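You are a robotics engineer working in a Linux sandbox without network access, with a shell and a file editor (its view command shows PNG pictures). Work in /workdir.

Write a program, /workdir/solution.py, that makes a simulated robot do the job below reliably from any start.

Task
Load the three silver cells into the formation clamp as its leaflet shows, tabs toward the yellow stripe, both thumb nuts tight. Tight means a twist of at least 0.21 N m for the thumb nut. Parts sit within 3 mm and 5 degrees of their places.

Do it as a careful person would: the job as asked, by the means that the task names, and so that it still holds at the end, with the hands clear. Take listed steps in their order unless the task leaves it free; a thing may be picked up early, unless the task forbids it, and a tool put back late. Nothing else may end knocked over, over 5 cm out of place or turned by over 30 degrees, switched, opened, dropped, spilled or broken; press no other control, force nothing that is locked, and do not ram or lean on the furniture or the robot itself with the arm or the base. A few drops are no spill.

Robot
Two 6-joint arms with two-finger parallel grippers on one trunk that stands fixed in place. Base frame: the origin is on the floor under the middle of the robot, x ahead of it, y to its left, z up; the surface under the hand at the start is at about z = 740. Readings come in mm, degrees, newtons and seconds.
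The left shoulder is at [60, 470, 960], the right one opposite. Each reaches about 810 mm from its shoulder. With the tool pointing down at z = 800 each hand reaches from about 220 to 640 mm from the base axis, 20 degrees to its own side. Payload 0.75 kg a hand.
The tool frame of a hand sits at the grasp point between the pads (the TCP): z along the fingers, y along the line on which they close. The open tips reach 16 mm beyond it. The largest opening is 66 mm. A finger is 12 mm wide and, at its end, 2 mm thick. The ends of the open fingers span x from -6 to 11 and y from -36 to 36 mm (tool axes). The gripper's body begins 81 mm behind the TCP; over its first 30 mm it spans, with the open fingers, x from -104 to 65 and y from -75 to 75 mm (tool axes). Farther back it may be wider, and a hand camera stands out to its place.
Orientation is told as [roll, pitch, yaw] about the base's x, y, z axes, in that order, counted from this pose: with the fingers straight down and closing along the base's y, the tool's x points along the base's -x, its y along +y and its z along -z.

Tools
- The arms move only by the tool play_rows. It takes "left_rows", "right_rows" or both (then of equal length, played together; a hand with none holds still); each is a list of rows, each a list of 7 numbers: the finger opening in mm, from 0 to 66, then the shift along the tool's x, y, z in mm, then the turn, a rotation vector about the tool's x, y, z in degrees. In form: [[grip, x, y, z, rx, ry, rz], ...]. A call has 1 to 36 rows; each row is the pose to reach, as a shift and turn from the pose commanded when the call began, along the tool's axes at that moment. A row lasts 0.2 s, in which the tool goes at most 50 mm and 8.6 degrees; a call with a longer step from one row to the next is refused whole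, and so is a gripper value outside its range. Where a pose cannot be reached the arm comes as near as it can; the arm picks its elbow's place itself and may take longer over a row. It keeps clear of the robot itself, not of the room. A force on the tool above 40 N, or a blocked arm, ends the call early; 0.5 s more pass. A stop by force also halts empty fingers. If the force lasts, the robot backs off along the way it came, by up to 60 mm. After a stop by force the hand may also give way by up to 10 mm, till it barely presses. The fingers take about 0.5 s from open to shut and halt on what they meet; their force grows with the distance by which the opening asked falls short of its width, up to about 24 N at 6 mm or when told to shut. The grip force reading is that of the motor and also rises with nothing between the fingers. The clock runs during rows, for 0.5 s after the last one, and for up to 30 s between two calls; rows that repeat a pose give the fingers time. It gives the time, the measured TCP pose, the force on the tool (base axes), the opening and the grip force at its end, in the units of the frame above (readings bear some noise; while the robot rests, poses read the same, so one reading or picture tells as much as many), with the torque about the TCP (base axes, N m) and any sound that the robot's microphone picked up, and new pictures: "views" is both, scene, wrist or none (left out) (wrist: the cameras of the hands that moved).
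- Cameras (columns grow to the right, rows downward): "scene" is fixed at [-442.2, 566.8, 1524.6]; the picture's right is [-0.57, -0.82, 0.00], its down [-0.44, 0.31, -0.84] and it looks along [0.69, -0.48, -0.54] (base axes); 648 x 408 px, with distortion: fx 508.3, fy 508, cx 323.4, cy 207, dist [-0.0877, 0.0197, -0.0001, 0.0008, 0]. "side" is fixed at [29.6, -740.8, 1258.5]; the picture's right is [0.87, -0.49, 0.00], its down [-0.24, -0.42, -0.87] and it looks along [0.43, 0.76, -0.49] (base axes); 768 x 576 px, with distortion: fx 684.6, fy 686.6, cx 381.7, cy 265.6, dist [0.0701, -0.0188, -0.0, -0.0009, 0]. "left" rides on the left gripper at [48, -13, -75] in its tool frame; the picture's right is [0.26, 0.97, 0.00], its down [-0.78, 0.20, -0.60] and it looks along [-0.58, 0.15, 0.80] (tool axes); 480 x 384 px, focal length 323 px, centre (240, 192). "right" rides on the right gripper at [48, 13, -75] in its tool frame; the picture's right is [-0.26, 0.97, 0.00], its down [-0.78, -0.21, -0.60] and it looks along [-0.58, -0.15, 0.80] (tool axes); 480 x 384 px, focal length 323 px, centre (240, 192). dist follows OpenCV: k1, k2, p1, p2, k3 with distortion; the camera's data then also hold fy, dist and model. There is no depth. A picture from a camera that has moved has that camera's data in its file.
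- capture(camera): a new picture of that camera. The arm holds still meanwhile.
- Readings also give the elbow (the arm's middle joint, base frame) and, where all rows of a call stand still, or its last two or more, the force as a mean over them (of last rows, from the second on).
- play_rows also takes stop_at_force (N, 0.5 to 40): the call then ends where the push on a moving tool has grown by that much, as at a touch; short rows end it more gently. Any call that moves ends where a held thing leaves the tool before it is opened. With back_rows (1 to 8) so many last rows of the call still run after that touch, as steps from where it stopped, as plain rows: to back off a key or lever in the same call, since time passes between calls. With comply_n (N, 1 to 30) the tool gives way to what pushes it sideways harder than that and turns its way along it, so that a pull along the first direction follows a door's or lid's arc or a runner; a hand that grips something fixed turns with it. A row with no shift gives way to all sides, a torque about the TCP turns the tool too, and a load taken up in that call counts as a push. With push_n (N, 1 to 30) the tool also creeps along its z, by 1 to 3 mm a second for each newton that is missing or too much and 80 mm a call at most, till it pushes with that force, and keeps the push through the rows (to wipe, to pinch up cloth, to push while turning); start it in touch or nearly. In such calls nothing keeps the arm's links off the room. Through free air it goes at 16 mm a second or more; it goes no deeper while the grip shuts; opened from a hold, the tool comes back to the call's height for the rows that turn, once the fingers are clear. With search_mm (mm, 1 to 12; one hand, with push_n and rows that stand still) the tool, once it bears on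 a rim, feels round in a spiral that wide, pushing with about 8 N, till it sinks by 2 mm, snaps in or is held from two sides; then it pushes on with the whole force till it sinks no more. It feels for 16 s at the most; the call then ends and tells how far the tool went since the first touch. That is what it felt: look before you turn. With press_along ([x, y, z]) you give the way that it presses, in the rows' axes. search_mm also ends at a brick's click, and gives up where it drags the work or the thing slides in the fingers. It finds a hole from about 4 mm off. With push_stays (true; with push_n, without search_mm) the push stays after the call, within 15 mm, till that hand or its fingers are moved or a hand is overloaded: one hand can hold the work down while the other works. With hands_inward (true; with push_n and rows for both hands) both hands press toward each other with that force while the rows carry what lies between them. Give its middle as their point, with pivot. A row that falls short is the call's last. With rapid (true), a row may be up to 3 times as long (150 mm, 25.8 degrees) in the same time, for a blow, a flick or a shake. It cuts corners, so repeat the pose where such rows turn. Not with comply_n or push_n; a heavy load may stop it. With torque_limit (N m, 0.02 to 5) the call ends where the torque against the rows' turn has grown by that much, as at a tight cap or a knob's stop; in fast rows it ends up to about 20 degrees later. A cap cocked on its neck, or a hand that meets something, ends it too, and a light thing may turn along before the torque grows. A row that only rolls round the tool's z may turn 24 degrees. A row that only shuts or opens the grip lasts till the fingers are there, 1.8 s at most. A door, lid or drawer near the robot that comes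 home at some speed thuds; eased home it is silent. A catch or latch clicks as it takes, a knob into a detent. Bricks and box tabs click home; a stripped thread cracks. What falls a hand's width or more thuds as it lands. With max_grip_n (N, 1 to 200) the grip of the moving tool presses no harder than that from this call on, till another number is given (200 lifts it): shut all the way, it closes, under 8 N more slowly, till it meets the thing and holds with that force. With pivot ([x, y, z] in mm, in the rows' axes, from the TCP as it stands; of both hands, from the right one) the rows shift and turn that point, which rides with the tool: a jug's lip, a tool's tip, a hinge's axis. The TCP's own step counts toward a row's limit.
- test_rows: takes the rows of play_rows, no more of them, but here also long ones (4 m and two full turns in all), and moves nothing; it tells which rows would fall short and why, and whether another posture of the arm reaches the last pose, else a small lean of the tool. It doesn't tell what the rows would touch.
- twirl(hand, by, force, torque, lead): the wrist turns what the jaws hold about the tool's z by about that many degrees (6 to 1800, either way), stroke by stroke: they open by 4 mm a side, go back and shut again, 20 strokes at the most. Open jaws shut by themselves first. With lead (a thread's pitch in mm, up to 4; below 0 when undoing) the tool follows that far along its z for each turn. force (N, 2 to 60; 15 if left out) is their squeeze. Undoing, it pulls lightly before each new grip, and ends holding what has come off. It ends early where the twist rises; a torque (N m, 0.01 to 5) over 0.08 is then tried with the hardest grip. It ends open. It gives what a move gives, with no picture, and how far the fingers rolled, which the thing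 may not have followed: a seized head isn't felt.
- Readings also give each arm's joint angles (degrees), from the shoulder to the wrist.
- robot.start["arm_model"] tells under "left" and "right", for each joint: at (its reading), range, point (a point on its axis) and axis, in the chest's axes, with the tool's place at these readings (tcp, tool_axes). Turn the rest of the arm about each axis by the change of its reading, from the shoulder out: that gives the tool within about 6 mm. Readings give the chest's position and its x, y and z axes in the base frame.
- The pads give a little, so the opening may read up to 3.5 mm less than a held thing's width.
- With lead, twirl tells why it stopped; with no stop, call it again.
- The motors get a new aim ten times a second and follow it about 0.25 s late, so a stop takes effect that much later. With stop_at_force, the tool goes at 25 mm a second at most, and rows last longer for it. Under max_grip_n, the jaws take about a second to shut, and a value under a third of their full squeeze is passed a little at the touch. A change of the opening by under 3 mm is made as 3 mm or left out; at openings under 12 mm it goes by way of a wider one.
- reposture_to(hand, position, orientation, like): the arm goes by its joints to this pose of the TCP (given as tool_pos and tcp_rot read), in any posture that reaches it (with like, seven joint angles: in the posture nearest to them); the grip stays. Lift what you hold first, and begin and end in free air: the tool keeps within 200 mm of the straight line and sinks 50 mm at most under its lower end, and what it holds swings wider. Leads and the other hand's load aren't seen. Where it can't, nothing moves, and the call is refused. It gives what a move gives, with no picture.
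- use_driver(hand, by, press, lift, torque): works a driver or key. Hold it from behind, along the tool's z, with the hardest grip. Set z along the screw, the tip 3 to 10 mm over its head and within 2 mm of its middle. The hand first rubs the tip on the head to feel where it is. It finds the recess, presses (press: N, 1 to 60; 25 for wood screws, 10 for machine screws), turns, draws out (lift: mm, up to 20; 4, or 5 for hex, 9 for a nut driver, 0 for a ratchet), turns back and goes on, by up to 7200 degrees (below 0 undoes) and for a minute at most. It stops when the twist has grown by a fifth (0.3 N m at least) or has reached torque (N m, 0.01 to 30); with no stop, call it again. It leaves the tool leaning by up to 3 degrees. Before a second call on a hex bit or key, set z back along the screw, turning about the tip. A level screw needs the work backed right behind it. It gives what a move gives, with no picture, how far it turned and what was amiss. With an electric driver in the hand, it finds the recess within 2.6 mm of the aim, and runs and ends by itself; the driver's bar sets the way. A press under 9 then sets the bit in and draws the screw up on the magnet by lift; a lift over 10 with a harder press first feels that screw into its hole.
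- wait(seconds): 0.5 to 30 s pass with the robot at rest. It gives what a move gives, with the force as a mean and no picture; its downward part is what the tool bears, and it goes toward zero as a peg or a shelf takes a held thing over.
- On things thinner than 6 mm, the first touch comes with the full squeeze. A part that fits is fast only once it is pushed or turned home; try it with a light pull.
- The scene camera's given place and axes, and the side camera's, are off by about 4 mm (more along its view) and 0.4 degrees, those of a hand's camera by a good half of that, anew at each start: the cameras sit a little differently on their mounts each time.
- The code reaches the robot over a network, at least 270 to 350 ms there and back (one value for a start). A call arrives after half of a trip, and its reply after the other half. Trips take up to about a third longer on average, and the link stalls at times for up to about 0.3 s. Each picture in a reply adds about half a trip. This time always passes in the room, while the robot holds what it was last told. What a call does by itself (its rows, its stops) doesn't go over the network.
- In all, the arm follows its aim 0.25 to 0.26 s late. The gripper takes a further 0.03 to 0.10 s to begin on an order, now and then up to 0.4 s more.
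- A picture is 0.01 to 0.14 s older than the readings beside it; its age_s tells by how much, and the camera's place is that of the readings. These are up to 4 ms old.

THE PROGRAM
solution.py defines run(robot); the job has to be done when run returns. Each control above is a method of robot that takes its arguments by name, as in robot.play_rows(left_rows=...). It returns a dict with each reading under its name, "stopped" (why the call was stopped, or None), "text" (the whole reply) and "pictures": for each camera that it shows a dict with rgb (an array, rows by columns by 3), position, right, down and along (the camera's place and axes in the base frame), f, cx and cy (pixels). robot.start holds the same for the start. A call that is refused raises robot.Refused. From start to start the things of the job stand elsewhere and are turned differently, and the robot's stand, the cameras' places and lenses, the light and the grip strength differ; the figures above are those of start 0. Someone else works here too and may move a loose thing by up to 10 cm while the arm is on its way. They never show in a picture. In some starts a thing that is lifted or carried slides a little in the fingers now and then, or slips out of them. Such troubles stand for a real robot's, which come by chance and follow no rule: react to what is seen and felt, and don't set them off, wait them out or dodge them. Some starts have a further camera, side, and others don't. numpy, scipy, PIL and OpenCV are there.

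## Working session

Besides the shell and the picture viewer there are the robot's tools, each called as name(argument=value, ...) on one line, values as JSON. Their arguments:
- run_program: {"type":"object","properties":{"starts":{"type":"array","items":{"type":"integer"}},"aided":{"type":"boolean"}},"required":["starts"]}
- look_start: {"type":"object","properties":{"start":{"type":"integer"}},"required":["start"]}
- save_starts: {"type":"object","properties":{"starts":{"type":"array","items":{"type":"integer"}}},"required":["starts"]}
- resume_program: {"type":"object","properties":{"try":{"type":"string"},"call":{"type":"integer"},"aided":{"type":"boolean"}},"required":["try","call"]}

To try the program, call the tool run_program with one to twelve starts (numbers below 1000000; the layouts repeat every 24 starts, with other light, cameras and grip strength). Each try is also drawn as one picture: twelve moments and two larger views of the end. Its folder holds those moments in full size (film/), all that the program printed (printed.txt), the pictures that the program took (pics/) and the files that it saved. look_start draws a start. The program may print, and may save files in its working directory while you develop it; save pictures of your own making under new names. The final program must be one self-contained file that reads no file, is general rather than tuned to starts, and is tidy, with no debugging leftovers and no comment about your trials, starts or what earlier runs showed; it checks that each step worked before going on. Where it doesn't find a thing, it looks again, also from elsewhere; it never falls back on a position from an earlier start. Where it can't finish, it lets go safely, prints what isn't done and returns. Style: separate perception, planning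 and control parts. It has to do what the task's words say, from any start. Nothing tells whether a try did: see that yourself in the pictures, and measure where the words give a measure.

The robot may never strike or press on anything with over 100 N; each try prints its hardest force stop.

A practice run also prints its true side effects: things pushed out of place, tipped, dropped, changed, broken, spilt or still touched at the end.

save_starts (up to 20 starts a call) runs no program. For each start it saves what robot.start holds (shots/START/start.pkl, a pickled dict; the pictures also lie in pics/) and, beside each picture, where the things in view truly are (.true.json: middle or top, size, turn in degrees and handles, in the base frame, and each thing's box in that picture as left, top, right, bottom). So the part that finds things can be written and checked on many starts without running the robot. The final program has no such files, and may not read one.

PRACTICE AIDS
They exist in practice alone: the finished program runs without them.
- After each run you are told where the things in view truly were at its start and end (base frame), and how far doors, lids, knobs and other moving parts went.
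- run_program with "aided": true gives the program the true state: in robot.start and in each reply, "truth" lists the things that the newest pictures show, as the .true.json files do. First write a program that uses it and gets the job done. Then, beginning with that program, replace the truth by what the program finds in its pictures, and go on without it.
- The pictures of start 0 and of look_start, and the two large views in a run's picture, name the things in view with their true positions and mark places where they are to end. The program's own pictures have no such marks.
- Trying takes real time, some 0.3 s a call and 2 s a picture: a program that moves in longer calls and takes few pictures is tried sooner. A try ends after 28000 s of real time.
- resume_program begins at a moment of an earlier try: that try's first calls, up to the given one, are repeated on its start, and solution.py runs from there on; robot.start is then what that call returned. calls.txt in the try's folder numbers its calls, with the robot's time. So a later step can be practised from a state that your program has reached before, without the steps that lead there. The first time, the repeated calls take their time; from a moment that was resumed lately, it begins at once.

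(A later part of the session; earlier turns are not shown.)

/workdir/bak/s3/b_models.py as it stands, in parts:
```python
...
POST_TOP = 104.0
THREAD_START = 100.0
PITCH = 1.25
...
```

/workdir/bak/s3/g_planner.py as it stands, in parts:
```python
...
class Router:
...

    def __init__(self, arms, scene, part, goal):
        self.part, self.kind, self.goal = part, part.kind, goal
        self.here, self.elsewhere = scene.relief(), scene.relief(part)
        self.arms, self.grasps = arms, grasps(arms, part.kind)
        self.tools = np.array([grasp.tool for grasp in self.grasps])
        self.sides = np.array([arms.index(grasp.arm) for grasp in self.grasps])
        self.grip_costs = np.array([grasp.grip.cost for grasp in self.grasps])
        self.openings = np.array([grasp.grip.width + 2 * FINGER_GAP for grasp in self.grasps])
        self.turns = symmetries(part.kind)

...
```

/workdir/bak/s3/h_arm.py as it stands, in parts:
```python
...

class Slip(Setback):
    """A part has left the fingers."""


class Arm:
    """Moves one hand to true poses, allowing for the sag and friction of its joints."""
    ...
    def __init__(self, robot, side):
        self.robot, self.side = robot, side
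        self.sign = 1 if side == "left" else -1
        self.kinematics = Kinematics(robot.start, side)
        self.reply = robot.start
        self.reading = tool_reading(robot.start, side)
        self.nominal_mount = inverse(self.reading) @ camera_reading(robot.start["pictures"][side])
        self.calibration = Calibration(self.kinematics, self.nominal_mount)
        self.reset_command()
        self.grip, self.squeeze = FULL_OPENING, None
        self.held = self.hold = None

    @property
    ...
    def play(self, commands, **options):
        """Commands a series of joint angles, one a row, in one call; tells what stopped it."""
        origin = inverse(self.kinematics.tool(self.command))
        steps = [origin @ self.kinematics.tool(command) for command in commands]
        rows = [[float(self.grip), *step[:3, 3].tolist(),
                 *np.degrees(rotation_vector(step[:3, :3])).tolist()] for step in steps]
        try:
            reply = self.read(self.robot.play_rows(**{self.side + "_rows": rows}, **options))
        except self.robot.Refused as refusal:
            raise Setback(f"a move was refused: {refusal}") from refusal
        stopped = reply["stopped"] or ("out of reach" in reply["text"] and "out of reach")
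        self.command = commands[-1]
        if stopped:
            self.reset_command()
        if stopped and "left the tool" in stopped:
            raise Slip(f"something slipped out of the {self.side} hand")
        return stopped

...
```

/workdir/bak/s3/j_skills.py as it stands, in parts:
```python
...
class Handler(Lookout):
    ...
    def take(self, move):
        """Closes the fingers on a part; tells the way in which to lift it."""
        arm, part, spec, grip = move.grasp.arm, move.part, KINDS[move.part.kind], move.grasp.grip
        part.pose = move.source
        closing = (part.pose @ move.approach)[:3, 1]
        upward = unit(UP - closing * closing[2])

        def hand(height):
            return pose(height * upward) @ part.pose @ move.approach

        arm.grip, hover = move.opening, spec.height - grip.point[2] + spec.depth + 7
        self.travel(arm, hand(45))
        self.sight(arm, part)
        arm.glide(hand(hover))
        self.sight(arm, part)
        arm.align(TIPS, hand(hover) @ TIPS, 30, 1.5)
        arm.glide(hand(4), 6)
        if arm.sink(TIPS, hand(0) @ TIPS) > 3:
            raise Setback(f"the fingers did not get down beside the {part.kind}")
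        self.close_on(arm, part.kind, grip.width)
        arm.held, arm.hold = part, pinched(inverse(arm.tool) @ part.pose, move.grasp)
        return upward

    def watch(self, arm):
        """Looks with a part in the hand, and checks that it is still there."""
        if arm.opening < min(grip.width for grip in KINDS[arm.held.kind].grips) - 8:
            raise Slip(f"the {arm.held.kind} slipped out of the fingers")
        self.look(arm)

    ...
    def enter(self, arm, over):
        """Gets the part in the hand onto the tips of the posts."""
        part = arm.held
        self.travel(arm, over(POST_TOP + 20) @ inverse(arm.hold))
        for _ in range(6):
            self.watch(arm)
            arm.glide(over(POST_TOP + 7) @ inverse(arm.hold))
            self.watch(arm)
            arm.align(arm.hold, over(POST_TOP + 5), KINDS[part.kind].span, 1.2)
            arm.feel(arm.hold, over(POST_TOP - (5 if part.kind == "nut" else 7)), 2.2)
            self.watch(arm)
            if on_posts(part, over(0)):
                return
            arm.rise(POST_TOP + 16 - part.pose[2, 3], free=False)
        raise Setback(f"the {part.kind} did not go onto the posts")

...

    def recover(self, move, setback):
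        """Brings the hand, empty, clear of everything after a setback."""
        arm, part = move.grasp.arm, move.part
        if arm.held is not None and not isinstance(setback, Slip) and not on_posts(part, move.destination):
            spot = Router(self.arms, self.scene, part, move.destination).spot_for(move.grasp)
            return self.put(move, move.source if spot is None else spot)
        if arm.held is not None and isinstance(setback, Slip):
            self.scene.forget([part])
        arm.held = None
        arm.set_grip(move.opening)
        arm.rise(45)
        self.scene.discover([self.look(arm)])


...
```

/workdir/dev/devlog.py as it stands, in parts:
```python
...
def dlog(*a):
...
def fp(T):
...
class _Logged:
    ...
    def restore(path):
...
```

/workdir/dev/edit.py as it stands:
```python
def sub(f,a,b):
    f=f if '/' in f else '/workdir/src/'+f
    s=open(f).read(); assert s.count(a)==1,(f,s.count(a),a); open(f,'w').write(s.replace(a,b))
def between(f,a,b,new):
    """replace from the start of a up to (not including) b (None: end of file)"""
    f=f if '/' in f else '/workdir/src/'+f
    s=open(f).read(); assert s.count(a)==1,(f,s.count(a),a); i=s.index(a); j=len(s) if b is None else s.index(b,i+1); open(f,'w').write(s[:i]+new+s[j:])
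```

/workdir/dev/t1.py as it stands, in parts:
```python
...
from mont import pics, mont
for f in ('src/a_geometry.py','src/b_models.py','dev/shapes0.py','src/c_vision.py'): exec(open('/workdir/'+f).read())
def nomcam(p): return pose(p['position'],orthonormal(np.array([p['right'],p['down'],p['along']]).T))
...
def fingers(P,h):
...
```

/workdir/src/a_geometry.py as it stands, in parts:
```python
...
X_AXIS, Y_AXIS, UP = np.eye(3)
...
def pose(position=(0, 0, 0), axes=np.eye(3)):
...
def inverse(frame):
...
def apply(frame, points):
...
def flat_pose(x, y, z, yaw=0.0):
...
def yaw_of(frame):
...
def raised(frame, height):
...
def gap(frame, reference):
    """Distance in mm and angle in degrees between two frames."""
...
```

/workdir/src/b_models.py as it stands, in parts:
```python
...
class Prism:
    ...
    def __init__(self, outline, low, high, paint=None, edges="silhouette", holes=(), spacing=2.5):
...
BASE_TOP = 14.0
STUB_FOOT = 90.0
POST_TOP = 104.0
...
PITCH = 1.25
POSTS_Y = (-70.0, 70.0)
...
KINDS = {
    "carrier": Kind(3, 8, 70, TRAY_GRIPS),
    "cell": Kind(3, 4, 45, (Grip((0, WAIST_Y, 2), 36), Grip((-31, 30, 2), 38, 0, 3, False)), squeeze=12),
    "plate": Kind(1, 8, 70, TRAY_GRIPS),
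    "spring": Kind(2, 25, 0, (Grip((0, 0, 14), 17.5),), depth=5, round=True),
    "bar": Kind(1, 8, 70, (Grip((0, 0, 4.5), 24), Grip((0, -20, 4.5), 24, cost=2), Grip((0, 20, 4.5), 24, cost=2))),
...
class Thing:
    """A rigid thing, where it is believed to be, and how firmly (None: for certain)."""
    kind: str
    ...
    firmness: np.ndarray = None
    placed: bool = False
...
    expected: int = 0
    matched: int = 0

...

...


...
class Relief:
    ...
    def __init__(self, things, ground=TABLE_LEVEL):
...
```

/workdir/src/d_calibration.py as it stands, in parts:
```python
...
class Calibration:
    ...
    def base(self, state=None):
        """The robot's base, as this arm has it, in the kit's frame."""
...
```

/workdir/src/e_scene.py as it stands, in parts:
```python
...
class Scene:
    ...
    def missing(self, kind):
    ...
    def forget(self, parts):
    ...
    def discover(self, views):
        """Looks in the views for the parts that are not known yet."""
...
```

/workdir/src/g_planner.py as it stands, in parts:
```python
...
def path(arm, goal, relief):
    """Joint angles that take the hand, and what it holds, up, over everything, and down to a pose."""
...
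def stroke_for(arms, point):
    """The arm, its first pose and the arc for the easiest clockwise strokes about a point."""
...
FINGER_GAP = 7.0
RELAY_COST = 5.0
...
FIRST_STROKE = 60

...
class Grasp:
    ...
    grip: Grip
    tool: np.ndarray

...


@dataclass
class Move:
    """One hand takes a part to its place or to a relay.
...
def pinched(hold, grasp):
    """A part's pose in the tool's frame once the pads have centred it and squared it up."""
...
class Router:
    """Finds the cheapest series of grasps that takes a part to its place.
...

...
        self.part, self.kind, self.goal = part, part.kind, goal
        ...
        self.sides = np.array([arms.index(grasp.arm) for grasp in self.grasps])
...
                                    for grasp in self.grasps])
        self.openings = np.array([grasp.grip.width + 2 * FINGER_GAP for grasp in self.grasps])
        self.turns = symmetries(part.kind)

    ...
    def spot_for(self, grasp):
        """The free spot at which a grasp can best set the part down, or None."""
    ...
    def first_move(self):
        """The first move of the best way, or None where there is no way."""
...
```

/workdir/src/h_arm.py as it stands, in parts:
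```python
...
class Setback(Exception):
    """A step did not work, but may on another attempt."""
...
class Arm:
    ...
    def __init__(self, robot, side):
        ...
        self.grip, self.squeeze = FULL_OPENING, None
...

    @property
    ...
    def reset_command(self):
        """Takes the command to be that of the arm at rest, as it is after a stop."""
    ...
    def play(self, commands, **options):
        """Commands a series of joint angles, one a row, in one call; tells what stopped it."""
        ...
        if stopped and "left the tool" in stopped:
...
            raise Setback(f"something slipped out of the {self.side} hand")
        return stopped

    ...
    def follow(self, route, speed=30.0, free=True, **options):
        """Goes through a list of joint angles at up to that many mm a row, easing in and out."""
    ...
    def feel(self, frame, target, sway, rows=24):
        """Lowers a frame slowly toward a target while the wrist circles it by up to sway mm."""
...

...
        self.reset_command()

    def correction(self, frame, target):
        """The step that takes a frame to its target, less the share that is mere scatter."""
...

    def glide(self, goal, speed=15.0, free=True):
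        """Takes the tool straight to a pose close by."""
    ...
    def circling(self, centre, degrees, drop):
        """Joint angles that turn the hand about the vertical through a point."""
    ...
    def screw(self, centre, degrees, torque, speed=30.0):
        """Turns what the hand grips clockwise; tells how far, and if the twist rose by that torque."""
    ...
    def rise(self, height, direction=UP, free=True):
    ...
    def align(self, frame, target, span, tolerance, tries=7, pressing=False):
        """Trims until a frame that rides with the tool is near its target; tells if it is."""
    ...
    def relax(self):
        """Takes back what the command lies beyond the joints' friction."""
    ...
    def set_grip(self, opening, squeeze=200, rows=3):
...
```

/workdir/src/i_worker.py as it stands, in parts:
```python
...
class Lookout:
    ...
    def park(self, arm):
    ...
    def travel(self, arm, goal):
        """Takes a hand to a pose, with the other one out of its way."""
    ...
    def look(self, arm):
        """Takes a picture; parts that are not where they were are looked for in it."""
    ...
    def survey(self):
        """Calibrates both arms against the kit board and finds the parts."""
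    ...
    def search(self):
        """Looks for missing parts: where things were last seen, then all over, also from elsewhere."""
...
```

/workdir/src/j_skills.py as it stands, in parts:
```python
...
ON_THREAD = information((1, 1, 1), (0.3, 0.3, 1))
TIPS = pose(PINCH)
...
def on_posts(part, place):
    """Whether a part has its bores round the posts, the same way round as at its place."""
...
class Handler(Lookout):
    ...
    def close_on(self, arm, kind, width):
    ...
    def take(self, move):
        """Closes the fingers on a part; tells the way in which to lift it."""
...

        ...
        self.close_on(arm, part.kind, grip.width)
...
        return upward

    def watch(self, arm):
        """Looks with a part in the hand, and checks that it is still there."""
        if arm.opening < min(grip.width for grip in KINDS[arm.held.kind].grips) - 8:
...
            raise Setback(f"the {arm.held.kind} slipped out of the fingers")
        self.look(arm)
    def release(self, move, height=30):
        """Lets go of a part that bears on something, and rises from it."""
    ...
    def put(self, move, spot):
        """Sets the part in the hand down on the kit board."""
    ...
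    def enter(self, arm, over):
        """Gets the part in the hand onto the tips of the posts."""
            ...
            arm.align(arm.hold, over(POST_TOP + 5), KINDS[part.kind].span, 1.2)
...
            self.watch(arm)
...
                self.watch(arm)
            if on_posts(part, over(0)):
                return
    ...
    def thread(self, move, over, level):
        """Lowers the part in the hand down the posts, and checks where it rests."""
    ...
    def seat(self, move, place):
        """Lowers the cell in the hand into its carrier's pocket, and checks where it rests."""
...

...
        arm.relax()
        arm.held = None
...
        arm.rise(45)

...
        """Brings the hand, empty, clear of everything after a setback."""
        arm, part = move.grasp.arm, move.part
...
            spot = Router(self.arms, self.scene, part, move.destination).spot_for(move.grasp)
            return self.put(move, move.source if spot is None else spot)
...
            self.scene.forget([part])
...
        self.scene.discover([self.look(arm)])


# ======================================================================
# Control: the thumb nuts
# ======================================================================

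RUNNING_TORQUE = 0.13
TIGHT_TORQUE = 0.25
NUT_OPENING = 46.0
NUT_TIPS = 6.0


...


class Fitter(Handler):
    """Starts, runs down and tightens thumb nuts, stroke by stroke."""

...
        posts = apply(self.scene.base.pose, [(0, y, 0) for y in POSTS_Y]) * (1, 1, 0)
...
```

```bash
cd /workdir; mkdir -p bak/s3; cp src/*.py bak/s3/; python3 - <<'EOF'
import sys; sys.path.insert(0,'dev')
from edit import sub,between
sub('b_models.py','THREAD_START = 100.0','THREAD_START = 99.0')
sub('b_models.py','''    placed: bool = False
''','''    placed: bool = False
    wound: float = 0.0
''')
sub('h_arm.py','''    def correction(self, frame, target):''','''    def seek(self, radius):
        """Presses down lightly and feels round for a hole."""
        down = self.kinematics.tool(self.command)[:3, :3].T @ -UP
        self.play([self.command] * 3, push_n=4, search_mm=radius, press_along=down.tolist())
        self.reset_command()

    def correction(self, frame, target):''')
sub('g_planner.py','''    def __init__(self, arms, scene, part, goal):''','''    def __init__(self, arms, scene, part, goal, failed=()):''')
sub('g_planner.py','''        self.grip_costs = np.array([grasp.grip.cost for grasp in self.grasps])
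''','''        self.grip_costs = np.array([grasp.grip.cost + FAILURE_COST * sum(map(grasp.resembles, failed))
                                    for grasp in self.grasps])
''')
sub('g_planner.py','RELAY_COST = 5.0\n','RELAY_COST = 5.0\nFAILURE_COST = 3.0\n')
sub('g_planner.py','''    tool: np.ndarray


@dataclass
class Move''','''    tool: np.ndarray

    def resembles(self, other):
        return self.arm is other.arm and self.grip == other.grip and gap(self.tool, other.tool)[1] < 7


@dataclass
class Move''')
sub('j_skills.py','''            arm.feel(arm.hold, over(POST_TOP - (5 if part.kind == "nut" else 7)), 2.2)
            self.watch(arm)
''','''            arm.feel(arm.hold, over(THREAD_START - (1 if part.kind == "nut" else 2)), 2.2)
            self.watch(arm)
            if KINDS[part.kind].round and part.pose[2, 3] > THREAD_START + 0.5:
                arm.seek(3.5)
                self.watch(arm)
''')
between('j_skills.py','    def recover(self, move, setback):',None,'''    def withdraw(self, arm, opening):
        """Opens the fingers and rises."""
        arm.relax()
        arm.held = None
        arm.set_grip(opening)
        arm.rise(45)

    def recover(self, move):
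        """Brings the hand, empty, clear of everything after a setback."""
        arm, part = move.grasp.arm, move.part
        if arm.held is not None and not arm.slipped and not on_posts(part, move.destination):
            spot = Router(self.arms, self.scene, part, move.destination).spot_for(move.grasp)
            return self.put(move, move.source if spot is None else spot)
        if arm.held is not None and arm.slipped:
            self.scene.forget([part])
        self.withdraw(arm, move.opening)
        self.scene.discover([self.look(arm)])


# ======================================================================
# Control: the thumb nuts
# ======================================================================

RUNNING_TORQUE = 0.13
TIGHT_TORQUE = 0.25
NUT_OPENING = 46.0
NUT_TIPS = 6.0


def counted_height(nut):
    """Where a nut's turns so far have brought it, had there been no stop."""
    return THREAD_START - PITCH * nut.wound / 360


class Fitter(Handler):
    """Starts, runs down and tightens thumb nuts, stroke by stroke."""

    def find_on_post(self, arm, nut):
        """Looks for a nut where it should be on its post."""
        posts = apply(self.scene.base.pose, [(0, y, 0) for y in POSTS_Y]) * (1, 1, 0)
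        post = posts[np.linalg.norm(posts - nut.pose[:3, 3], axis=1).argmin()]
        nut.pose, nut.firmness = pose(post + max(counted_height(nut), STUB_FOOT) * UP), ON_THREAD
        self.look(arm)
        if nut.agreement < 0.4:
            raise Setback("a nut is not on its post")

    def start_nut(self, move, over):
        """Turns the nut in the hand onto its thread, which then has to bear a light pull."""
        arm, nut = move.grasp.arm, move.part
        for _ in range(4):
            self.enter(arm, over)
            nut.wound, _ = arm.screw(nut.pose[:3, 3], FIRST_STROKE, TIGHT_TORQUE, 15)
            height = nut.pose[2, 3]
            arm.rise(4, free=False)
            if nut.pose[2, 3] - height < 1.2:
                self.release(move)
                return self.find_on_post(arm, nut)
            arm.rise(14, free=False)
        raise Setback("the nut did not take its thread")

    def stroke(self, arm, nut, tool, arc, torque, speed):
        """Grips a nut, turns it, lets go and swings back; tells if it resisted with that torque."""
        self.find_on_post(arm, nut)
        arm.align(TIPS, pose(nut.pose[:3, 3] + NUT_TIPS * UP, tool[:3, :3]), 0, 1.2)
        self.close_on(arm, "nut", 30)
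        turned, resisted = arm.screw(nut.pose[:3, 3], arc, torque, speed)
        nut.wound += turned
        arm.relax()
        arm.set_grip(NUT_OPENING)
        arm.follow(arm.circling(nut.pose[:3, 3], turned, 0))
        return resisted

    def run_down(self, arm, nut, tool, arc, until):
        """Winds a nut down to a height, or with no height onto its seat and tight."""
        arm.grip = NUT_OPENING
        self.travel(arm, raised(tool, 25))
        self.look(arm)
        arm.glide(tool)
        while counted_height(nut) > (until or STUB_FOOT - 4):
            seated = self.stroke(arm, nut, tool, arc, RUNNING_TORQUE, 30) and counted_height(nut) < STUB_FOOT + 2
            if seated and self.stroke(arm, nut, tool, 25, TIGHT_TORQUE, 8):
                return
        if until is None:
            raise Setback("a nut did not get tight")

    def wind(self, nut, until=None):
        for _ in range(4):
            found = stroke_for(self.arms, nut.pose[:3, 3] + NUT_TIPS * UP)
            if found is None:
                break
            arm, tool, arc = found
            try:
                self.run_down(arm, nut, tool, arc, until)
                return arm.rise(35)
            except Setback as setback:
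                print(f"{setback}; trying again")
                self.withdraw(arm, NUT_OPENING)
        raise Setback("a nut could not be turned")


# ======================================================================
# Control: the job
# ======================================================================

# The leaflet's steps: the part, and its y and height on the clamp's base.
STEPS = [("carrier", 0, 14.5), ("cell", 0, 22.5), ("carrier", 0, 26.5), ("cell", 0, 34.5), ("carrier", 0, 38.5),
         ("cell", 0, 46.5), ("plate", 0, 51), ("spring", 70, 59.5), ("spring", -70, 59.5), ("bar", 0, 84),
         ("nut", 70, THREAD_START), ("nut", -70, THREAD_START)]
BAR_TOP = 93.0


class Worker(Fitter):
    """Carries out the leaflet's steps."""

    def plan(self, kind, goal, failed):
        """The best first move for a part of a kind; one that lies on the clamp comes first."""
        if self.scene.missing(kind):
            self.search()
        parts = [part for part in self.scene.parts if part.kind == kind and not part.placed]
        astray = [part for part in parts if gap(part.pose, goal)[0] < 90 and part.pose[2, 3] > BASE_TOP - 3]
        moves = [Router(self.arms, self.scene, part, goal, failed).first_move() for part in astray or parts]
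        moves = [move for move in moves if move]
        if not moves:
            raise Setback(f"no {kind} was found within reach")
        return min(moves, key=lambda move: move.cost)

    def carry_out(self, move, place):
        arm, part = move.grasp.arm, move.part
        turned, level = inverse(place()) @ move.destination, place()[2, 3]

        def over(height):
            return raised(place(), height - level) @ turned

        threaded = move.final and on_posts(part, place()) and gap(move.source, move.destination)[1] < 30
        upward = self.take(move)
        if not threaded:
            arm.rise(28, upward)
        self.watch(arm)
        if not move.final:
            return self.put(move, move.destination)
        if part.kind == "cell":
            self.seat(move, place)
        elif part.kind == "nut":
            self.start_nut(move, over)
        else:
            if not threaded:
                self.enter(arm, over)
            self.thread(move, over, level)
        part.placed = True

    def attempt(self, move, place):
        """Carries out a move, and leaves the hand empty however it goes; tells if it went well."""
        try:
            self.carry_out(move, place)
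            return True
        except Setback as setback:
            print(f"{setback}; trying again")
        for _ in range(3):
            try:
                self.recover(move)
                return False
            except Setback as setback:
                print(f"{setback}; backing off")
        raise Setback(f"the {move.grasp.arm.side} hand could not be got clear")

    def do_step(self, kind, y, z):
        carriers = [part for part in self.scene.parts if part.kind == "carrier" and part.placed]

        def place():
            under = max(carriers, key=lambda part: part.pose[2, 3]) if kind == "cell" else self.scene.base
            return flat_pose(*apply(under.pose, (0, y, 0))[:2], z, yaw_of(under.pose))

        failed = []
        for _ in range(12):
            move = self.plan(kind, place(), failed)
            if not self.attempt(move, place):
                failed.append(move.grasp)
            if move.part.placed:
                return move.part
        raise Setback(f"the {kind} could not be put in place")

    def do_nuts(self):
        """The nuts go down by turns, so that the bar stays level."""
        first = self.do_step(*STEPS[-2])
        self.wind(first, BAR_TOP)
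        second = self.do_step(*STEPS[-1])
        self.wind(second)
        self.wind(first)

    def work(self):
        self.survey()
        for step in STEPS[:-2]:
            self.do_step(*step)
        self.do_nuts()

    def clear_hands(self):
        for arm in self.arms:
            try:
                if arm.held is not None:
                    self.withdraw(arm, arm.opening + 2 * FINGER_GAP)
                self.park(arm)
            except Setback as setback:
                print(setback)


def run(robot):
    worker = Worker(robot)
    try:
        worker.work()
        print("Done: the three cells are loaded and both thumb nuts are tight.")
    except Setback as setback:
        placed = sum(part.placed for part in worker.scene.parts)
        left = [f"the {kind}" for kind, _, _ in STEPS[placed:]] + ["tightening the nuts"]
        print(f"Stopped, as {setback}. Not done: {', '.join(left)}.")
    worker.clear_hands()
''')
sub('j_skills.py','''            raise Slip(f"the {arm.held.kind} slipped out of the fingers")''','''            arm.slipped = True
            raise Setback(f"the {arm.held.kind} slipped out of the fingers")''')
sub('j_skills.py','''        arm.held, arm.hold = part, pinched(inverse(arm.tool) @ part.pose, move.grasp)
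''','''        arm.held, arm.hold, arm.slipped = part, pinched(inverse(arm.tool) @ part.pose, move.grasp), False
''')
sub('h_arm.py','''class Slip(Setback):
    """A part has left the fingers."""


''','')
sub('h_arm.py','''            raise Slip(f"something''','''            self.slipped = True
            raise Setback(f"something''')
sub('h_arm.py','''        self.held = self.hold = None
''','''        self.held, self.hold, self.slipped = None, None, False
''')
EOF
cat > dev/exp17.py <<'EOF'
def tr():
    return [(x['centre'],x['yaw'],x.get('tilt')) for x in [r for r in ROBOT.log if r[0]=='capture'][-1][2].get('truth',[]) if 'thumb' in str(x) and x['centre'][2]>800 or 'base' in x.get('name','')]
_fp=Worker.find_on_post
def fop(self,arm,nut):
    _fp(self,arm,nut); dlog('ST post %.1f'%counted_height(nut),fp(nut.pose),tr())
Worker.find_on_post=fop
def run(robot):
    w=restore('/workdir/runs/027_start12/ck_0510.bin')
    first=[p for p in w.scene.parts if p.kind=='nut' and p.placed][0]; first.wound=60+16*90
    second=w.do_step(*STEPS[-1]); w.wind(second); w.wind(first); w.clear_hands()
EOF
./build.sh dev/exp17.py dev/devlog.py
```

```text
(no output)
```

resume_program(try="027_start12", call=510, aided=true)

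```text
start 12: the program crashed; ended at 2149 s after 328 calls; force stops 0; side effects: none; picture: runs/029_start12/film.png
truly, at the start (base frame, mm): cell carrier middle [307.0, 135.0, 754.0], turned -90.0 degrees; bare pouch cell middle [296.0, -255.0, 758.0], turned -90.0 degrees; cell carrier middle [415.0, 135.0, 754.0], turned -90.0 degrees; bare pouch cell middle [404.0, -255.0, 758.0], turned -90.0 degrees; cell carrier middle [571.0, 157.0, 754.0], turned -84.0 degrees; bare pouch cell middle [512.0, -255.0, 758.0], turned -90.0 degrees; pressure plate middle [576.0, -104.0, 752.0], turned -88.0 degrees; die spring middle [231.0, -85.0, 752.0], turned -167.0 degrees; die spring middle [594.0, -313.0, 752.0], turned 149.0 degrees; bridge bar middle [290.0, -80.0, 752.0], turned -90.0 degrees; thumb nut middle [397.0, -386.0, 755.0], turned 31.0 degrees; thumb nut middle [496.0, -375.0, 755.0], turned 163.0 degrees; clamp base middle [421.0, -80.0, 800.0], turned -90.0 degrees; clamp kit board middle [415.0, -80.0, 748.0], turned -90.0 degrees; knurled nut middle [542.0, 400.0, 795.0], turned -90.0 degrees; stop bar middle [593.0, 400.0, 836.0], turned -90.0 degrees
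truly, at the end (base frame, mm): cell carrier middle [414.0, -79.0, 769.0], turned -85.0 degrees; bare pouch cell middle [407.0, -78.0, 784.0], turned -85.0 degrees; cell carrier middle [414.0, -78.0, 780.0], turned -85.0 degrees; bare pouch cell middle [408.0, -80.0, 773.0], turned -85.0 degrees; cell carrier middle [413.0, -79.0, 792.0], turned -85.0 degrees; bare pouch cell middle [407.0, -79.0, 796.0], turned -85.0 degrees; pressure plate middle [413.0, -79.0, 802.0], turned -85.0 degrees; die spring middle [419.0, -8.0, 819.0], turned 108.0 degrees; die spring middle [432.0, -147.0, 818.0], turned -9.0 degrees; bridge bar middle [426.0, -77.0, 835.0], turned -85.0 degrees; thumb nut middle [419.0, -8.0, 847.0], turned -123.0 degrees; thumb nut middle [432.0, -147.0, 846.0], turned -165.0 degrees; clamp base middle [411.0, -79.0, 800.0], turned -85.0 degrees; clamp kit board middle [416.0, -79.0, 748.0], turned -90.0 degrees; clamp leaflet middle [751.0, -97.0, 873.0], turned -94.0 degrees; knurled nut middle [542.0, 400.0, 795.0], turned -90.0 degrees
something slipped out of the right hand; trying again
a nut is not on its post; trying again
a nut is not on its post; trying again
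a nut is not on its post; trying again
cpu 26
Traceback (most recent call last):
  File "solution.py", line 2249, in run
    try: _run(r)
         ~~~~^^^
  File "solution.py", line 2146, in run
    second=w.do_step(*STEPS[-1]); w.wind(second); w.wind(first); w.clear_hands()
                                                  ~~~~~~^^^^^^^
  File "solution.py", line 2211, in _wind
    def _wind(self,*a): ckpt(self,'wind'); return _wd(self,*a)
                                                  ~~~^^^^^^^^^
  File "solution.py", line 2019, in wind
    raise Setback("a nut could not be turned")
<run_path>.Setback: a nut could not be turned
```

```bash
cd /workdir; grep -v "^\[[0-9/]*\] look\|glide\|  held\|set_grip\|align True" runs/029_start12/log.txt | cut -c1-230 | head -120
```

```text
[0/0] CKPT 510 ('nut', -70, 99.0)
[0/0] plan === nut right grip(0, 0, 9.5) lean 0 skew 0 cost 0.0 final True (60.9 -295.2 -0.2 y27.1 t0.2) -> (-1.7 -69.8 99.0 y0.2 t0.0) (0 calls)
[7/2] sink [-1.1, -0.2, -0.6] [-0.2, 0.2, -0.1] z=2.8 F=[-3.2, -0.8, 2.9] (1 calls)
[16/5] feel [0.8, 1.2, -0.5] [0.1, -0.3, -0.1] z=97.5 F=[5.9, 4.2, 4.8] (1 calls)
[18/6] screw (60, 0.25, 15) -> 60 False tips [-0.1, -0.4, 3.8] M=[0.01, -0.12, 0.16] open 28.5 (1 calls)
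[23/7] ST post 98.8 (-0.5 -68.6 99.3 y0.0 t0.0) [([433.0, -7.0, 849.0], 165.0, 0), ([436.0, -147.0, 854.0], 77.0, 0), ([420.0, -78.0, 800.0], -89.0, 0)]
[23/7] CKPT 533 wind
[23/7] stroke_for ('right', '(-3.8 -69.5 121.4 y0.0 t180.0)', 150)
[27/9] ST post 98.8 (-0.5 -68.3 97.7 y0.0 t0.1) [([433.0, -7.0, 849.0], 165.0, 0), ([436.0, -147.0, 854.0], 77.0, 0), ([420.0, -78.0, 800.0], -89.0, 0)]
[31/9] screw (150, 0.13, 30) -> 150 False tips [0.6, 0.5, 4.8] M=[0.14, -0.19, 0.14] open 29.0 (1 calls)
[34/10] ST post 98.3 (-0.5 -68.4 97.3 y0.0 t0.1) [([433.0, -7.0, 849.0], 165.0, 0), ([436.0, -147.0, 853.0], -73.0, 0), ([420.0, -78.0, 800.0], -89.0, 0)]
[36/10] screw (150, 0.13, 30) -> 150 False tips [-0.0, -0.2, 6.1] M=[0.07, -0.18, 0.15] open 29.0 (1 calls)
[39/11] ST post 97.7 (-0.5 -68.3 96.9 y0.0 t0.1) [([433.0, -7.0, 849.0], 165.0, 0), ([436.0, -147.0, 853.0], 138.0, 0), ([420.0, -78.0, 800.0], -89.0, 0)]
[42/11] screw (150, 0.13, 30) -> 150 False tips [-0.0, -0.4, 6.1] M=[0.06, -0.18, 0.13] open 29.0 (1 calls)
[45/12] ST post 97.2 (-0.5 -68.4 96.4 y0.0 t0.1) [([433.0, -7.0, 849.0], 165.0, 0), ([435.0, -147.0, 852.0], -12.0, 0), ([420.0, -78.0, 800.0], -89.0, 0)]
[47/12] screw (150, 0.13, 30) -> 150 False tips [0.2, 0.0, 6.4] M=[0.04, -0.22, 0.19] open 29.0 (1 calls)
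[50/13] ST post 96.7 (-0.7 -68.4 95.8 y0.0 t0.1) [([433.0, -8.0, 849.0], 165.0, 0), ([435.0, -148.0, 852.0], -160.0, 0), ([420.0, -78.0, 800.0], -89.0, 0)]
[56/13] screw (150, 0.13, 30) -> 150 False tips [1.5, 1.0, 5.3] M=[0.15, -0.2, 0.1] open 29.0 (1 calls)
[59/14] ST post 96.2 (-0.8 -68.4 95.1 y0.0 t0.1) [([433.0, -8.0, 849.0], 164.0, 0), ([435.0, -148.0, 851.0], 51.0, 0), ([420.0, -78.0, 800.0], -89.0, 0)]
[62/14] screw (150, 0.13, 30) -> 150 False tips [0.8, 0.4, 4.6] M=[-0.21, 0.09, 0.22] open 29.0 (1 calls)
[65/15] ST post 95.7 (-1.0 -68.4 94.6 y0.0 t0.1) [([433.0, -8.0, 849.0], 164.0, 0), ([435.0, -148.0, 851.0], -98.0, 0), ([420.0, -78.0, 800.0], -89.0, 0)]
[67/15] screw (150, 0.13, 30) -> 150 False tips [1.3, 0.6, 4.8] M=[0.11, -0.19, 0.11] open 28.8 (1 calls)
[70/16] ST post 95.1 (-0.9 -68.4 94.0 y0.0 t0.1) [([433.0, -8.0, 849.0], 164.0, 0), ([435.0, -148.0, 850.0], 113.0, 0), ([420.0, -78.0, 800.0], -89.0, 0)]
[75/16] screw (150, 0.13, 30) -> 150 False tips [0.4, -0.1, 6.1] M=[0.1, -0.07, 0.13] open 28.5 (1 calls)
[78/17] ST post 94.6 (-1.1 -68.5 93.6 y0.0 t0.1) [([433.0, -8.0, 849.0], 164.0, 0), ([435.0, -148.0, 850.0], -33.0, 0), ([420.0, -78.0, 800.0], -89.0, 0)]
[81/17] screw (150, 0.13, 30) -> 150 False tips [0.2, -0.4, 6.0] M=[0.1, -0.23, 0.12] open 28.5 (1 calls)
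[84/18] ST post 94.1 (-1.1 -68.5 93.0 y0.0 t0.1) [([433.0, -8.0, 849.0], 164.0, 0), ([435.0, -148.0, 849.0], 178.0, 0), ([420.0, -78.0, 800.0], -89.0, 0)]
[86/18] screw (150, 0.13, 30) -> 150 False tips [-0.2, -0.5, 6.2] M=[0.03, 0.0, 0.11] open 28.5 (1 calls)
[89/19] ST post 93.6 (-1.1 -68.5 92.6 y0.0 t0.1) [([433.0, -8.0, 849.0], 164.0, 0), ([435.0, -148.0, 849.0], 29.0, 0), ([420.0, -78.0, 800.0], -89.0, 0)]
[92/19] screw (150, 0.13, 30) -> 150 False tips [0.9, 0.4, 5.8] M=[0.06, -0.13, 0.15] open 28.5 (1 calls)
[95/20] ST post 93.1 (-1.2 -68.5 92.0 y0.0 t0.1) [([433.0, -8.0, 849.0], 164.0, 0), ([435.0, -148.0, 848.0], -121.0, 0), ([420.0, -78.0, 800.0], -89.0, 0)]
[97/20] screw (150, 0.13, 30) -> 150 False tips [-0.1, -0.7, 6.3] M=[0.15, -0.14, 0.16] open 28.5 (1 calls)
[100/21] ST post 92.5 (-1.3 -68.5 91.5 y0.0 t0.1) [([433.0, -8.0, 849.0], 164.0, 0), ([435.0, -148.0, 848.0], 89.0, 0), ([420.0, -78.0, 800.0], -89.0, 0)]
[105/21] screw (150, 0.13, 30) -> 150 False tips [0.3, -0.8, 5.5] M=[0.17, -0.23, 0.17] open 28.5 (1 calls)
[108/22] ST post 92.0 (-1.4 -68.5 91.1 y0.0 t0.1) [([433.0, -8.0, 849.0], 164.0, 0), ([435.0, -148.0, 847.0], -61.0, 0), ([420.0, -78.0, 800.0], -89.0, 0)]
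[112/22] screw (150, 0.13, 30) -> 150 False tips [1.0, -0.1, 5.6] M=[0.13, -0.19, 0.15] open 28.5 (1 calls)
[115/23] ST post 91.5 (-1.5 -68.5 90.4 y0.0 t0.1) [([433.0, -8.0, 849.0], 164.0, 0), ([435.0, -148.0, 847.0], 150.0, 0), ([420.0, -78.0, 800.0], -89.0, 0)]
[118/23] screw (150, 0.13, 30) -> 150 False tips [0.3, -0.5, 5.7] M=[0.01, 0.15, 0.21] open 28.5 (1 calls)
[121/24] ST post 91.0 (-1.6 -68.6 90.0 y0.0 t0.1) [([433.0, -8.0, 849.0], 164.0, 0), ([434.0, -148.0, 846.0], 0.0, 0), ([420.0, -78.0, 800.0], -89.0, 0)]
[125/24] screw (150, 0.13, 30) -> 150 False tips [0.4, -0.1, 6.2] M=[0.1, -0.04, 0.18] open 28.5 (1 calls)
[128/25] ST post 90.5 (-1.7 -68.6 89.6 y0.0 t0.1) [([433.0, -8.0, 849.0], 164.0, 0), ([434.0, -148.0, 846.0], -150.0, 0), ([420.0, -79.0, 800.0], -89.0, 0)]
[130/25] STOPPED play_rows stopped in row 5 (right hand): the torque grew by the amount asked; the commanded pose is now the measured one
[130/25] TEXT play_rows stopped in row 5 (right hand): the torque grew by the amount asked; the commanded pose is now the measured one
[130/25] !!! SETBACK the right arm was stopped: stopped in row 5 (right hand): the torque grew by the amount asked; the commanded pose is now the measured one
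[130/25] screw (150, 0.13, 30) -> 21 True tips [-0.0, -0.5, 6.8] M=[-0.22, 0.0, -0.11] open 28.5 (1 calls)
[133/26] ST post 90.4 (-1.8 -68.6 89.4 y0.0 t0.1) [([433.0, -8.0, 849.0], 164.0, 0), ([434.0, -148.0, 846.0], -169.0, 0), ([420.0, -79.0, 800.0], -89.0, 0)]
[136/26] screw (25, 0.25, 8) -> 24 False tips [1.2, -0.4, 5.3] M=[-0.24, 0.2, 0.45] open 28.5 (1 calls)
[140/27] ST post 90.3 (-1.9 -68.6 89.5 y0.0 t0.1) [([433.0, -8.0, 849.0], 164.0, 0), ([434.0, -148.0, 846.0], -170.0, 0), ([420.0, -79.0, 800.0], -89.0, 0)]
[142/27] STOPPED play_rows stopped in row 5 (right hand): the torque grew by the amount asked; the commanded pose is now the measured one
[142/27] TEXT play_rows stopped in row 5 (right hand): the torque grew by the amount asked; the commanded pose is now the measured one
[142/27] !!! SETBACK the right arm was stopped: stopped in row 5 (right hand): the torque grew by the amount asked; the commanded pose is now the measured one
[142/27] screw (150, 0.13, 30) -> 21 True tips [-0.1, -0.4, 4.9] M=[-0.11, -0.14, -0.14] open 28.5 (1 calls)
[145/28] ST post 90.2 (-1.9 -68.6 89.5 y0.0 t0.1) [([433.0, -8.0, 849.0], 164.0, 0), ([434.0, -148.0, 846.0], -169.0, 0), ([420.0, -79.0, 800.0], -89.0, 0)]
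[149/28] STOPPED play_rows stopped in row 16 (right hand): the torque grew by the amount asked; the commanded pose is now the measured one
[149/28] TEXT play_rows stopped in row 16 (right hand): the torque grew by the amount asked; the commanded pose is now the measured one
[149/28] !!! SETBACK the right arm was stopped: stopped in row 16 (right hand): the torque grew by the amount asked; the commanded pose is now the measured one
[149/28] screw (25, 0.25, 8) -> 21 True tips [-1.2, -0.2, 5.2] M=[-0.1, -0.19, -0.15] open 28.2 (1 calls)
[152/28] CKPT 662 wind
[152/28] stroke_for ('right', '(-1.5 73.3 115.4 y90.0 t168.0)', 90)
[156/30] ST post 93.8 (-2.7 71.8 93.3 y0.0 t0.1) [([433.0, -8.0, 849.0], 164.0, 0), ([434.0, -148.0, 846.0], -170.0, 0), ([420.0, -79.0, 800.0], -89.0, 0)]
[160/30] screw (90, 0.13, 30) -> 90 False tips [0.0, -0.8, 5.5] M=[0.08, 0.09, 0.18] open 28.5 (1 calls)
[164/31] ST post 93.5 (-2.6 71.6 93.0 y0.0 t0.1) [([433.0, -8.0, 849.0], 75.0, 0), ([434.0, -148.0, 846.0], -170.0, 0), ([420.0, -79.0, 800.0], -89.0, 0)]
[168/31] screw (90, 0.13, 30) -> 90 False tips [0.7, -0.3, 5.3] M=[0.13, 0.06, 0.18] open 28.5 (1 calls)
[172/32] ST post 93.2 (-2.6 71.4 92.6 y0.0 t0.1) [([433.0, -8.0, 848.0], -15.0, 0), ([434.0, -148.0, 846.0], -170.0, 0), ([420.0, -78.0, 800.0], -89.0, 0)]
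[175/32] screw (90, 0.13, 30) -> 90 False tips [1.1, -0.1, 4.6] M=[0.21, -0.01, 0.15] open 28.5 (1 calls)
[179/33] ST post 92.9 (-2.5 71.2 92.5 y0.0 t0.1) [([433.0, -8.0, 848.0], -104.0, 0), ([434.0, -148.0, 846.0], -170.0, 0), ([420.0, -78.0, 800.0], -89.0, 0)]
[181/33] screw (90, 0.13, 30) -> 89 False tips [0.0, -0.2, 6.4] M=[0.13, -0.26, 0.23] open 28.5 (1 calls)
[185/34] ST post 92.5 (-2.4 71.2 92.2 y0.0 t0.1) [([433.0, -8.0, 848.0], 167.0, 0), ([434.0, -148.0, 846.0], -170.0, 0), ([420.0, -78.0, 800.0], -89.0, 0)]
[188/34] screw (90, 0.13, 30) -> 90 False tips [0.0, 0.1, 6.6] M=[0.34, -0.08, 0.2] open 28.5 (1 calls)
[191/35] ST post 92.2 (-2.4 71.1 91.8 y0.0 t0.1) [([433.0, -8.0, 847.0], 77.0, 0), ([434.0, -148.0, 846.0], -170.0, 0), ([420.0, -78.0, 800.0], -89.0, 0)]
[195/35] screw (90, 0.13, 30) -> 90 False tips [0.6, 0.2, 5.2] M=[0.28, -0.04, 0.15] open 28.5 (1 calls)
[199/36] ST post 91.9 (-2.5 71.0 91.9 y0.0 t0.1) [([433.0, -8.0, 847.0], -13.0, 0), ([434.0, -148.0, 846.0], -170.0, 0), ([420.0, -78.0, 800.0], -89.0, 0)]
[203/36] screw (90, 0.13, 30) -> 90 False tips [-0.1, 0.4, 3.5] M=[0.08, -0.28, 0.26] open 28.5 (1 calls)
[206/37] ST post 91.6 (-2.5 71.2 91.4 y0.0 t0.1) [([433.0, -8.0, 847.0], -103.0, 0), ([434.0, -148.0, 846.0], -170.0, 0), ([420.0, -78.0, 800.0], -90.0, 0)]
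[209/37] STOPPED play_rows stopped in row 4 (right hand): the torque grew by the amount asked; the commanded pose is now the measured one
[209/37] TEXT play_rows stopped in row 4 (right hand): the torque grew by the amount asked; the commanded pose is now the measured one
[209/37] !!! SETBACK the right arm was stopped: stopped in row 4 (right hand): the torque grew by the amount asked; the commanded pose is now the measured one
[209/37] screw (90, 0.13, 30) -> 13 True tips [0.1, 0.8, 6.5] M=[-0.08, -0.05, -0.21] open 28.5 (1 calls)
[212/38] ST post 91.6 (-2.5 71.1 91.4 y0.0 t0.1) [([433.0, -8.0, 847.0], -116.0, 0), ([434.0, -148.0, 846.0], -170.0, 0), ([420.0, -78.0, 800.0], -90.0, 0)]
[214/38] screw (25, 0.25, 8) -> 24 False tips [0.3, 1.2, 4.1] M=[-0.05, 0.08, 0.35] open 28.5 (1 calls)
[218/39] ST post 91.5 (-2.5 71.1 91.2 y0.0 t0.1) [([433.0, -8.0, 847.0], -128.0, 0), ([434.0, -148.0, 846.0], -170.0, 0), ([420.0, -78.0, 800.0], -90.0, 0)]
[221/39] STOPPED play_rows stopped in row 8 (right hand): the torque grew by the amount asked; the commanded pose is now the measured one
[221/39] TEXT play_rows stopped in row 8 (right hand): the torque grew by the amount asked; the commanded pose is now the measured one
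[221/39] !!! SETBACK the right arm was stopped: stopped in row 8 (right hand): the torque grew by the amount asked; the commanded pose is now the measured one
[221/39] screw (90, 0.13, 30) -> 27 True tips [1.3, 3.5, 5.6] M=[-0.08, -0.14, -0.18] open 28.5 (1 calls)
[224/40] ST post 91.4 (-2.5 71.1 91.3 y0.0 t0.1) [([433.0, -8.0, 847.0], -128.0, 0), ([434.0, -148.0, 846.0], -170.0, 0), ([420.0, -78.0, 800.0], -90.0, 0)]
[227/40] screw (25, 0.25, 8) -> 24 False tips [0.9, 2.3, 4.8] M=[-0.01, -0.24, 0.44] open 28.5 (1 calls)
[231/41] ST post 91.3 (-2.5 71.0 91.2 y-0.0 t0.1) [([433.0, -8.0, 847.0], -128.0, 0), ([434.0, -148.0, 846.0], -170.0, 0), ([420.0, -78.0, 800.0], -90.0, 0)]
[234/41] STOPPED play_rows stopped in row 3 (right hand): the torque grew by the amount asked; the commanded pose is now the measured one
[234/41] TEXT play_rows stopped in row 3 (right hand): the torque grew by the amount asked; the commanded pose is now the measured one
[234/41] !!! SETBACK the right arm was stopped: stopped in row 3 (right hand): the torque grew by the amount asked; the commanded pose is now the measured one
[234/41] screw (90, 0.13, 30) -> 3 True tips [-0.5, 2.0, 5.3] M=[0.13, -0.09, -0.23] open 29.0 (1 calls)
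[237/42] ST post 91.3 (-2.4 71.0 91.2 y0.0 t0.1) [([433.0, -8.0, 847.0], -126.0, 0), ([434.0, -148.0, 846.0], -169.0, 0), ([420.0, -78.0, 800.0], -90.0, 0)]
[240/42] screw (25, 0.25, 8) -> 24 False tips [1.2, 3.3, 5.9] M=[0.05, 0.07, 0.39] open 28.2 (1 calls)
[244/43] ST post 91.2 (-2.5 70.9 91.2 y0.0 t0.1) [([433.0, -8.0, 847.0], -128.0, 0), ([434.0, -148.0, 846.0], -169.0, 0), ([420.0, -78.0, 800.0], -90.0, 0)]
[248/43] STOPPED play_rows stopped in row 6 (right hand): the torque grew by the amount asked; the commanded pose is now the measured one
[248/43] TEXT play_rows stopped in row 6 (right hand): the torque grew by the amount asked; the commanded pose is now the measured one
[248/43] !!! SETBACK the right arm was stopped: stopped in row 6 (right hand): the torque grew by the amount asked; the commanded pose is now the measured one
[248/43] screw (90, 0.13, 30) -> 26 True tips [1.2, 3.5, 6.1] M=[0.18, -0.22, -0.18] open 28.5 (1 calls)
[251/44] ST post 91.1 (-2.4 70.9 91.2 y0.0 t0.1) [([433.0, -8.0, 847.0], -128.0, 0), ([434.0, -148.0, 846.0], -169.0, 0), ([420.0, -78.0, 800.0], -90.0, 0)]
[255/44] screw (25, 0.25, 8) -> 24 False tips [0.7, 2.2, 5.8] M=[-0.19, -0.11, 0.45] open 28.5 (1 calls)
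[259/45] ST post 91.0 (-2.3 70.9 91.1 y0.0 t0.1) [([433.0, -8.0, 847.0], -128.0, 0), ([434.0, -148.0, 846.0], -169.0, 0), ([420.0, -78.0, 800.0], -90.0, 0)]
[261/45] STOPPED play_rows stopped in row 3 (right hand): the torque grew by the amount asked; the commanded pose is now the measured one
[261/45] TEXT play_rows stopped in row 3 (right hand): the torque grew by the amount asked; the commanded pose is now the measured one
[261/45] !!! SETBACK the right arm was stopped: stopped in row 3 (right hand): the torque grew by the amount asked; the commanded pose is now the measured one
[261/45] screw (90, 0.13, 30) -> 3 True tips [-0.7, 1.0, 6.4] M=[0.09, -0.24, -0.23] open 29.0 (1 calls)
[264/46] ST post 91.0 (-2.3 70.8 91.3 y0.0 t0.1) [([433.0, -8.0, 847.0], -127.0, 0), ([434.0, -148.0, 846.0], -169.0, 0), ([420.0, -78.0, 800.0], -90.0, 0)]
[268/46] screw (25, 0.25, 8) -> 24 False tips [-0.5, -0.3, 5.2] M=[0.02, 0.09, 0.49] open 28.5 (1 calls)
[272/47] ST post 90.9 (-2.3 71.0 91.1 y0.0 t0.1) [([433.0, -8.0, 847.0], -128.0, 0), ([434.0, -148.0, 846.0], -169.0, 0), ([420.0, -78.0, 800.0], -90.0, 0)]
[275/47] STOPPED play_rows stopped in row 3 (right hand): the torque grew by the amount asked; the commanded pose is now the measured one
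[275/47] TEXT play_rows stopped in row 3 (right hand): the torque grew by the amount asked; the commanded pose is now the measured one
[275/47] !!! SETBACK the right arm was stopped: stopped in row 3 (right hand): the torque grew by the amount asked; the commanded pose is now the measured one
[275/47] screw (90, 0.13, 30) -> 2 True tips [-0.4, -0.3, 5.8] M=[0.08, -0.25, -0.23] open 29.0 (1 calls)
[278/48] ST post 90.9 (-2.3 71.0 91.1 y0.0 t0.1) [([433.0, -8.0, 847.0], -127.0, 0), ([434.0, -148.0, 846.0], -169.0, 0), ([420.0, -78.0, 800.0], -90.0, 0)]
[285/48] screw (25, 0.25, 8) -> 24 False tips [-0.7, -0.3, 4.8] M=[0.22, -0.14, 0.3] open 28.5 (1 calls)
[289/49] ST post 90.9 (-2.5 71.0 91.0 y0.0 t0.1) [([433.0, -8.0, 847.0], -128.0, 0), ([434.0, -148.0, 846.0], -169.0, 0), ([420.0, -78.0, 800.0], -90.0, 0)]
[293/49] STOPPED play_rows stopped in row 19 (right hand): the torque grew by the amount asked; the commanded pose is now the measured one
[293/49] TEXT play_rows stopped in row 19 (right hand): the torque grew by the amount asked; the commanded pose is now the measured one
[293/49] !!! SETBACK the right arm was stopped: stopped in row 19 (right hand): the torque grew by the amount asked; the commanded pose is now the measured one
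[293/49] screw (90, 0.13, 30) -> 89 True tips [-4.2, 0.0, 4.7] M=[0.25, -0.16, 0.08] open 28.5 (1 calls)
```

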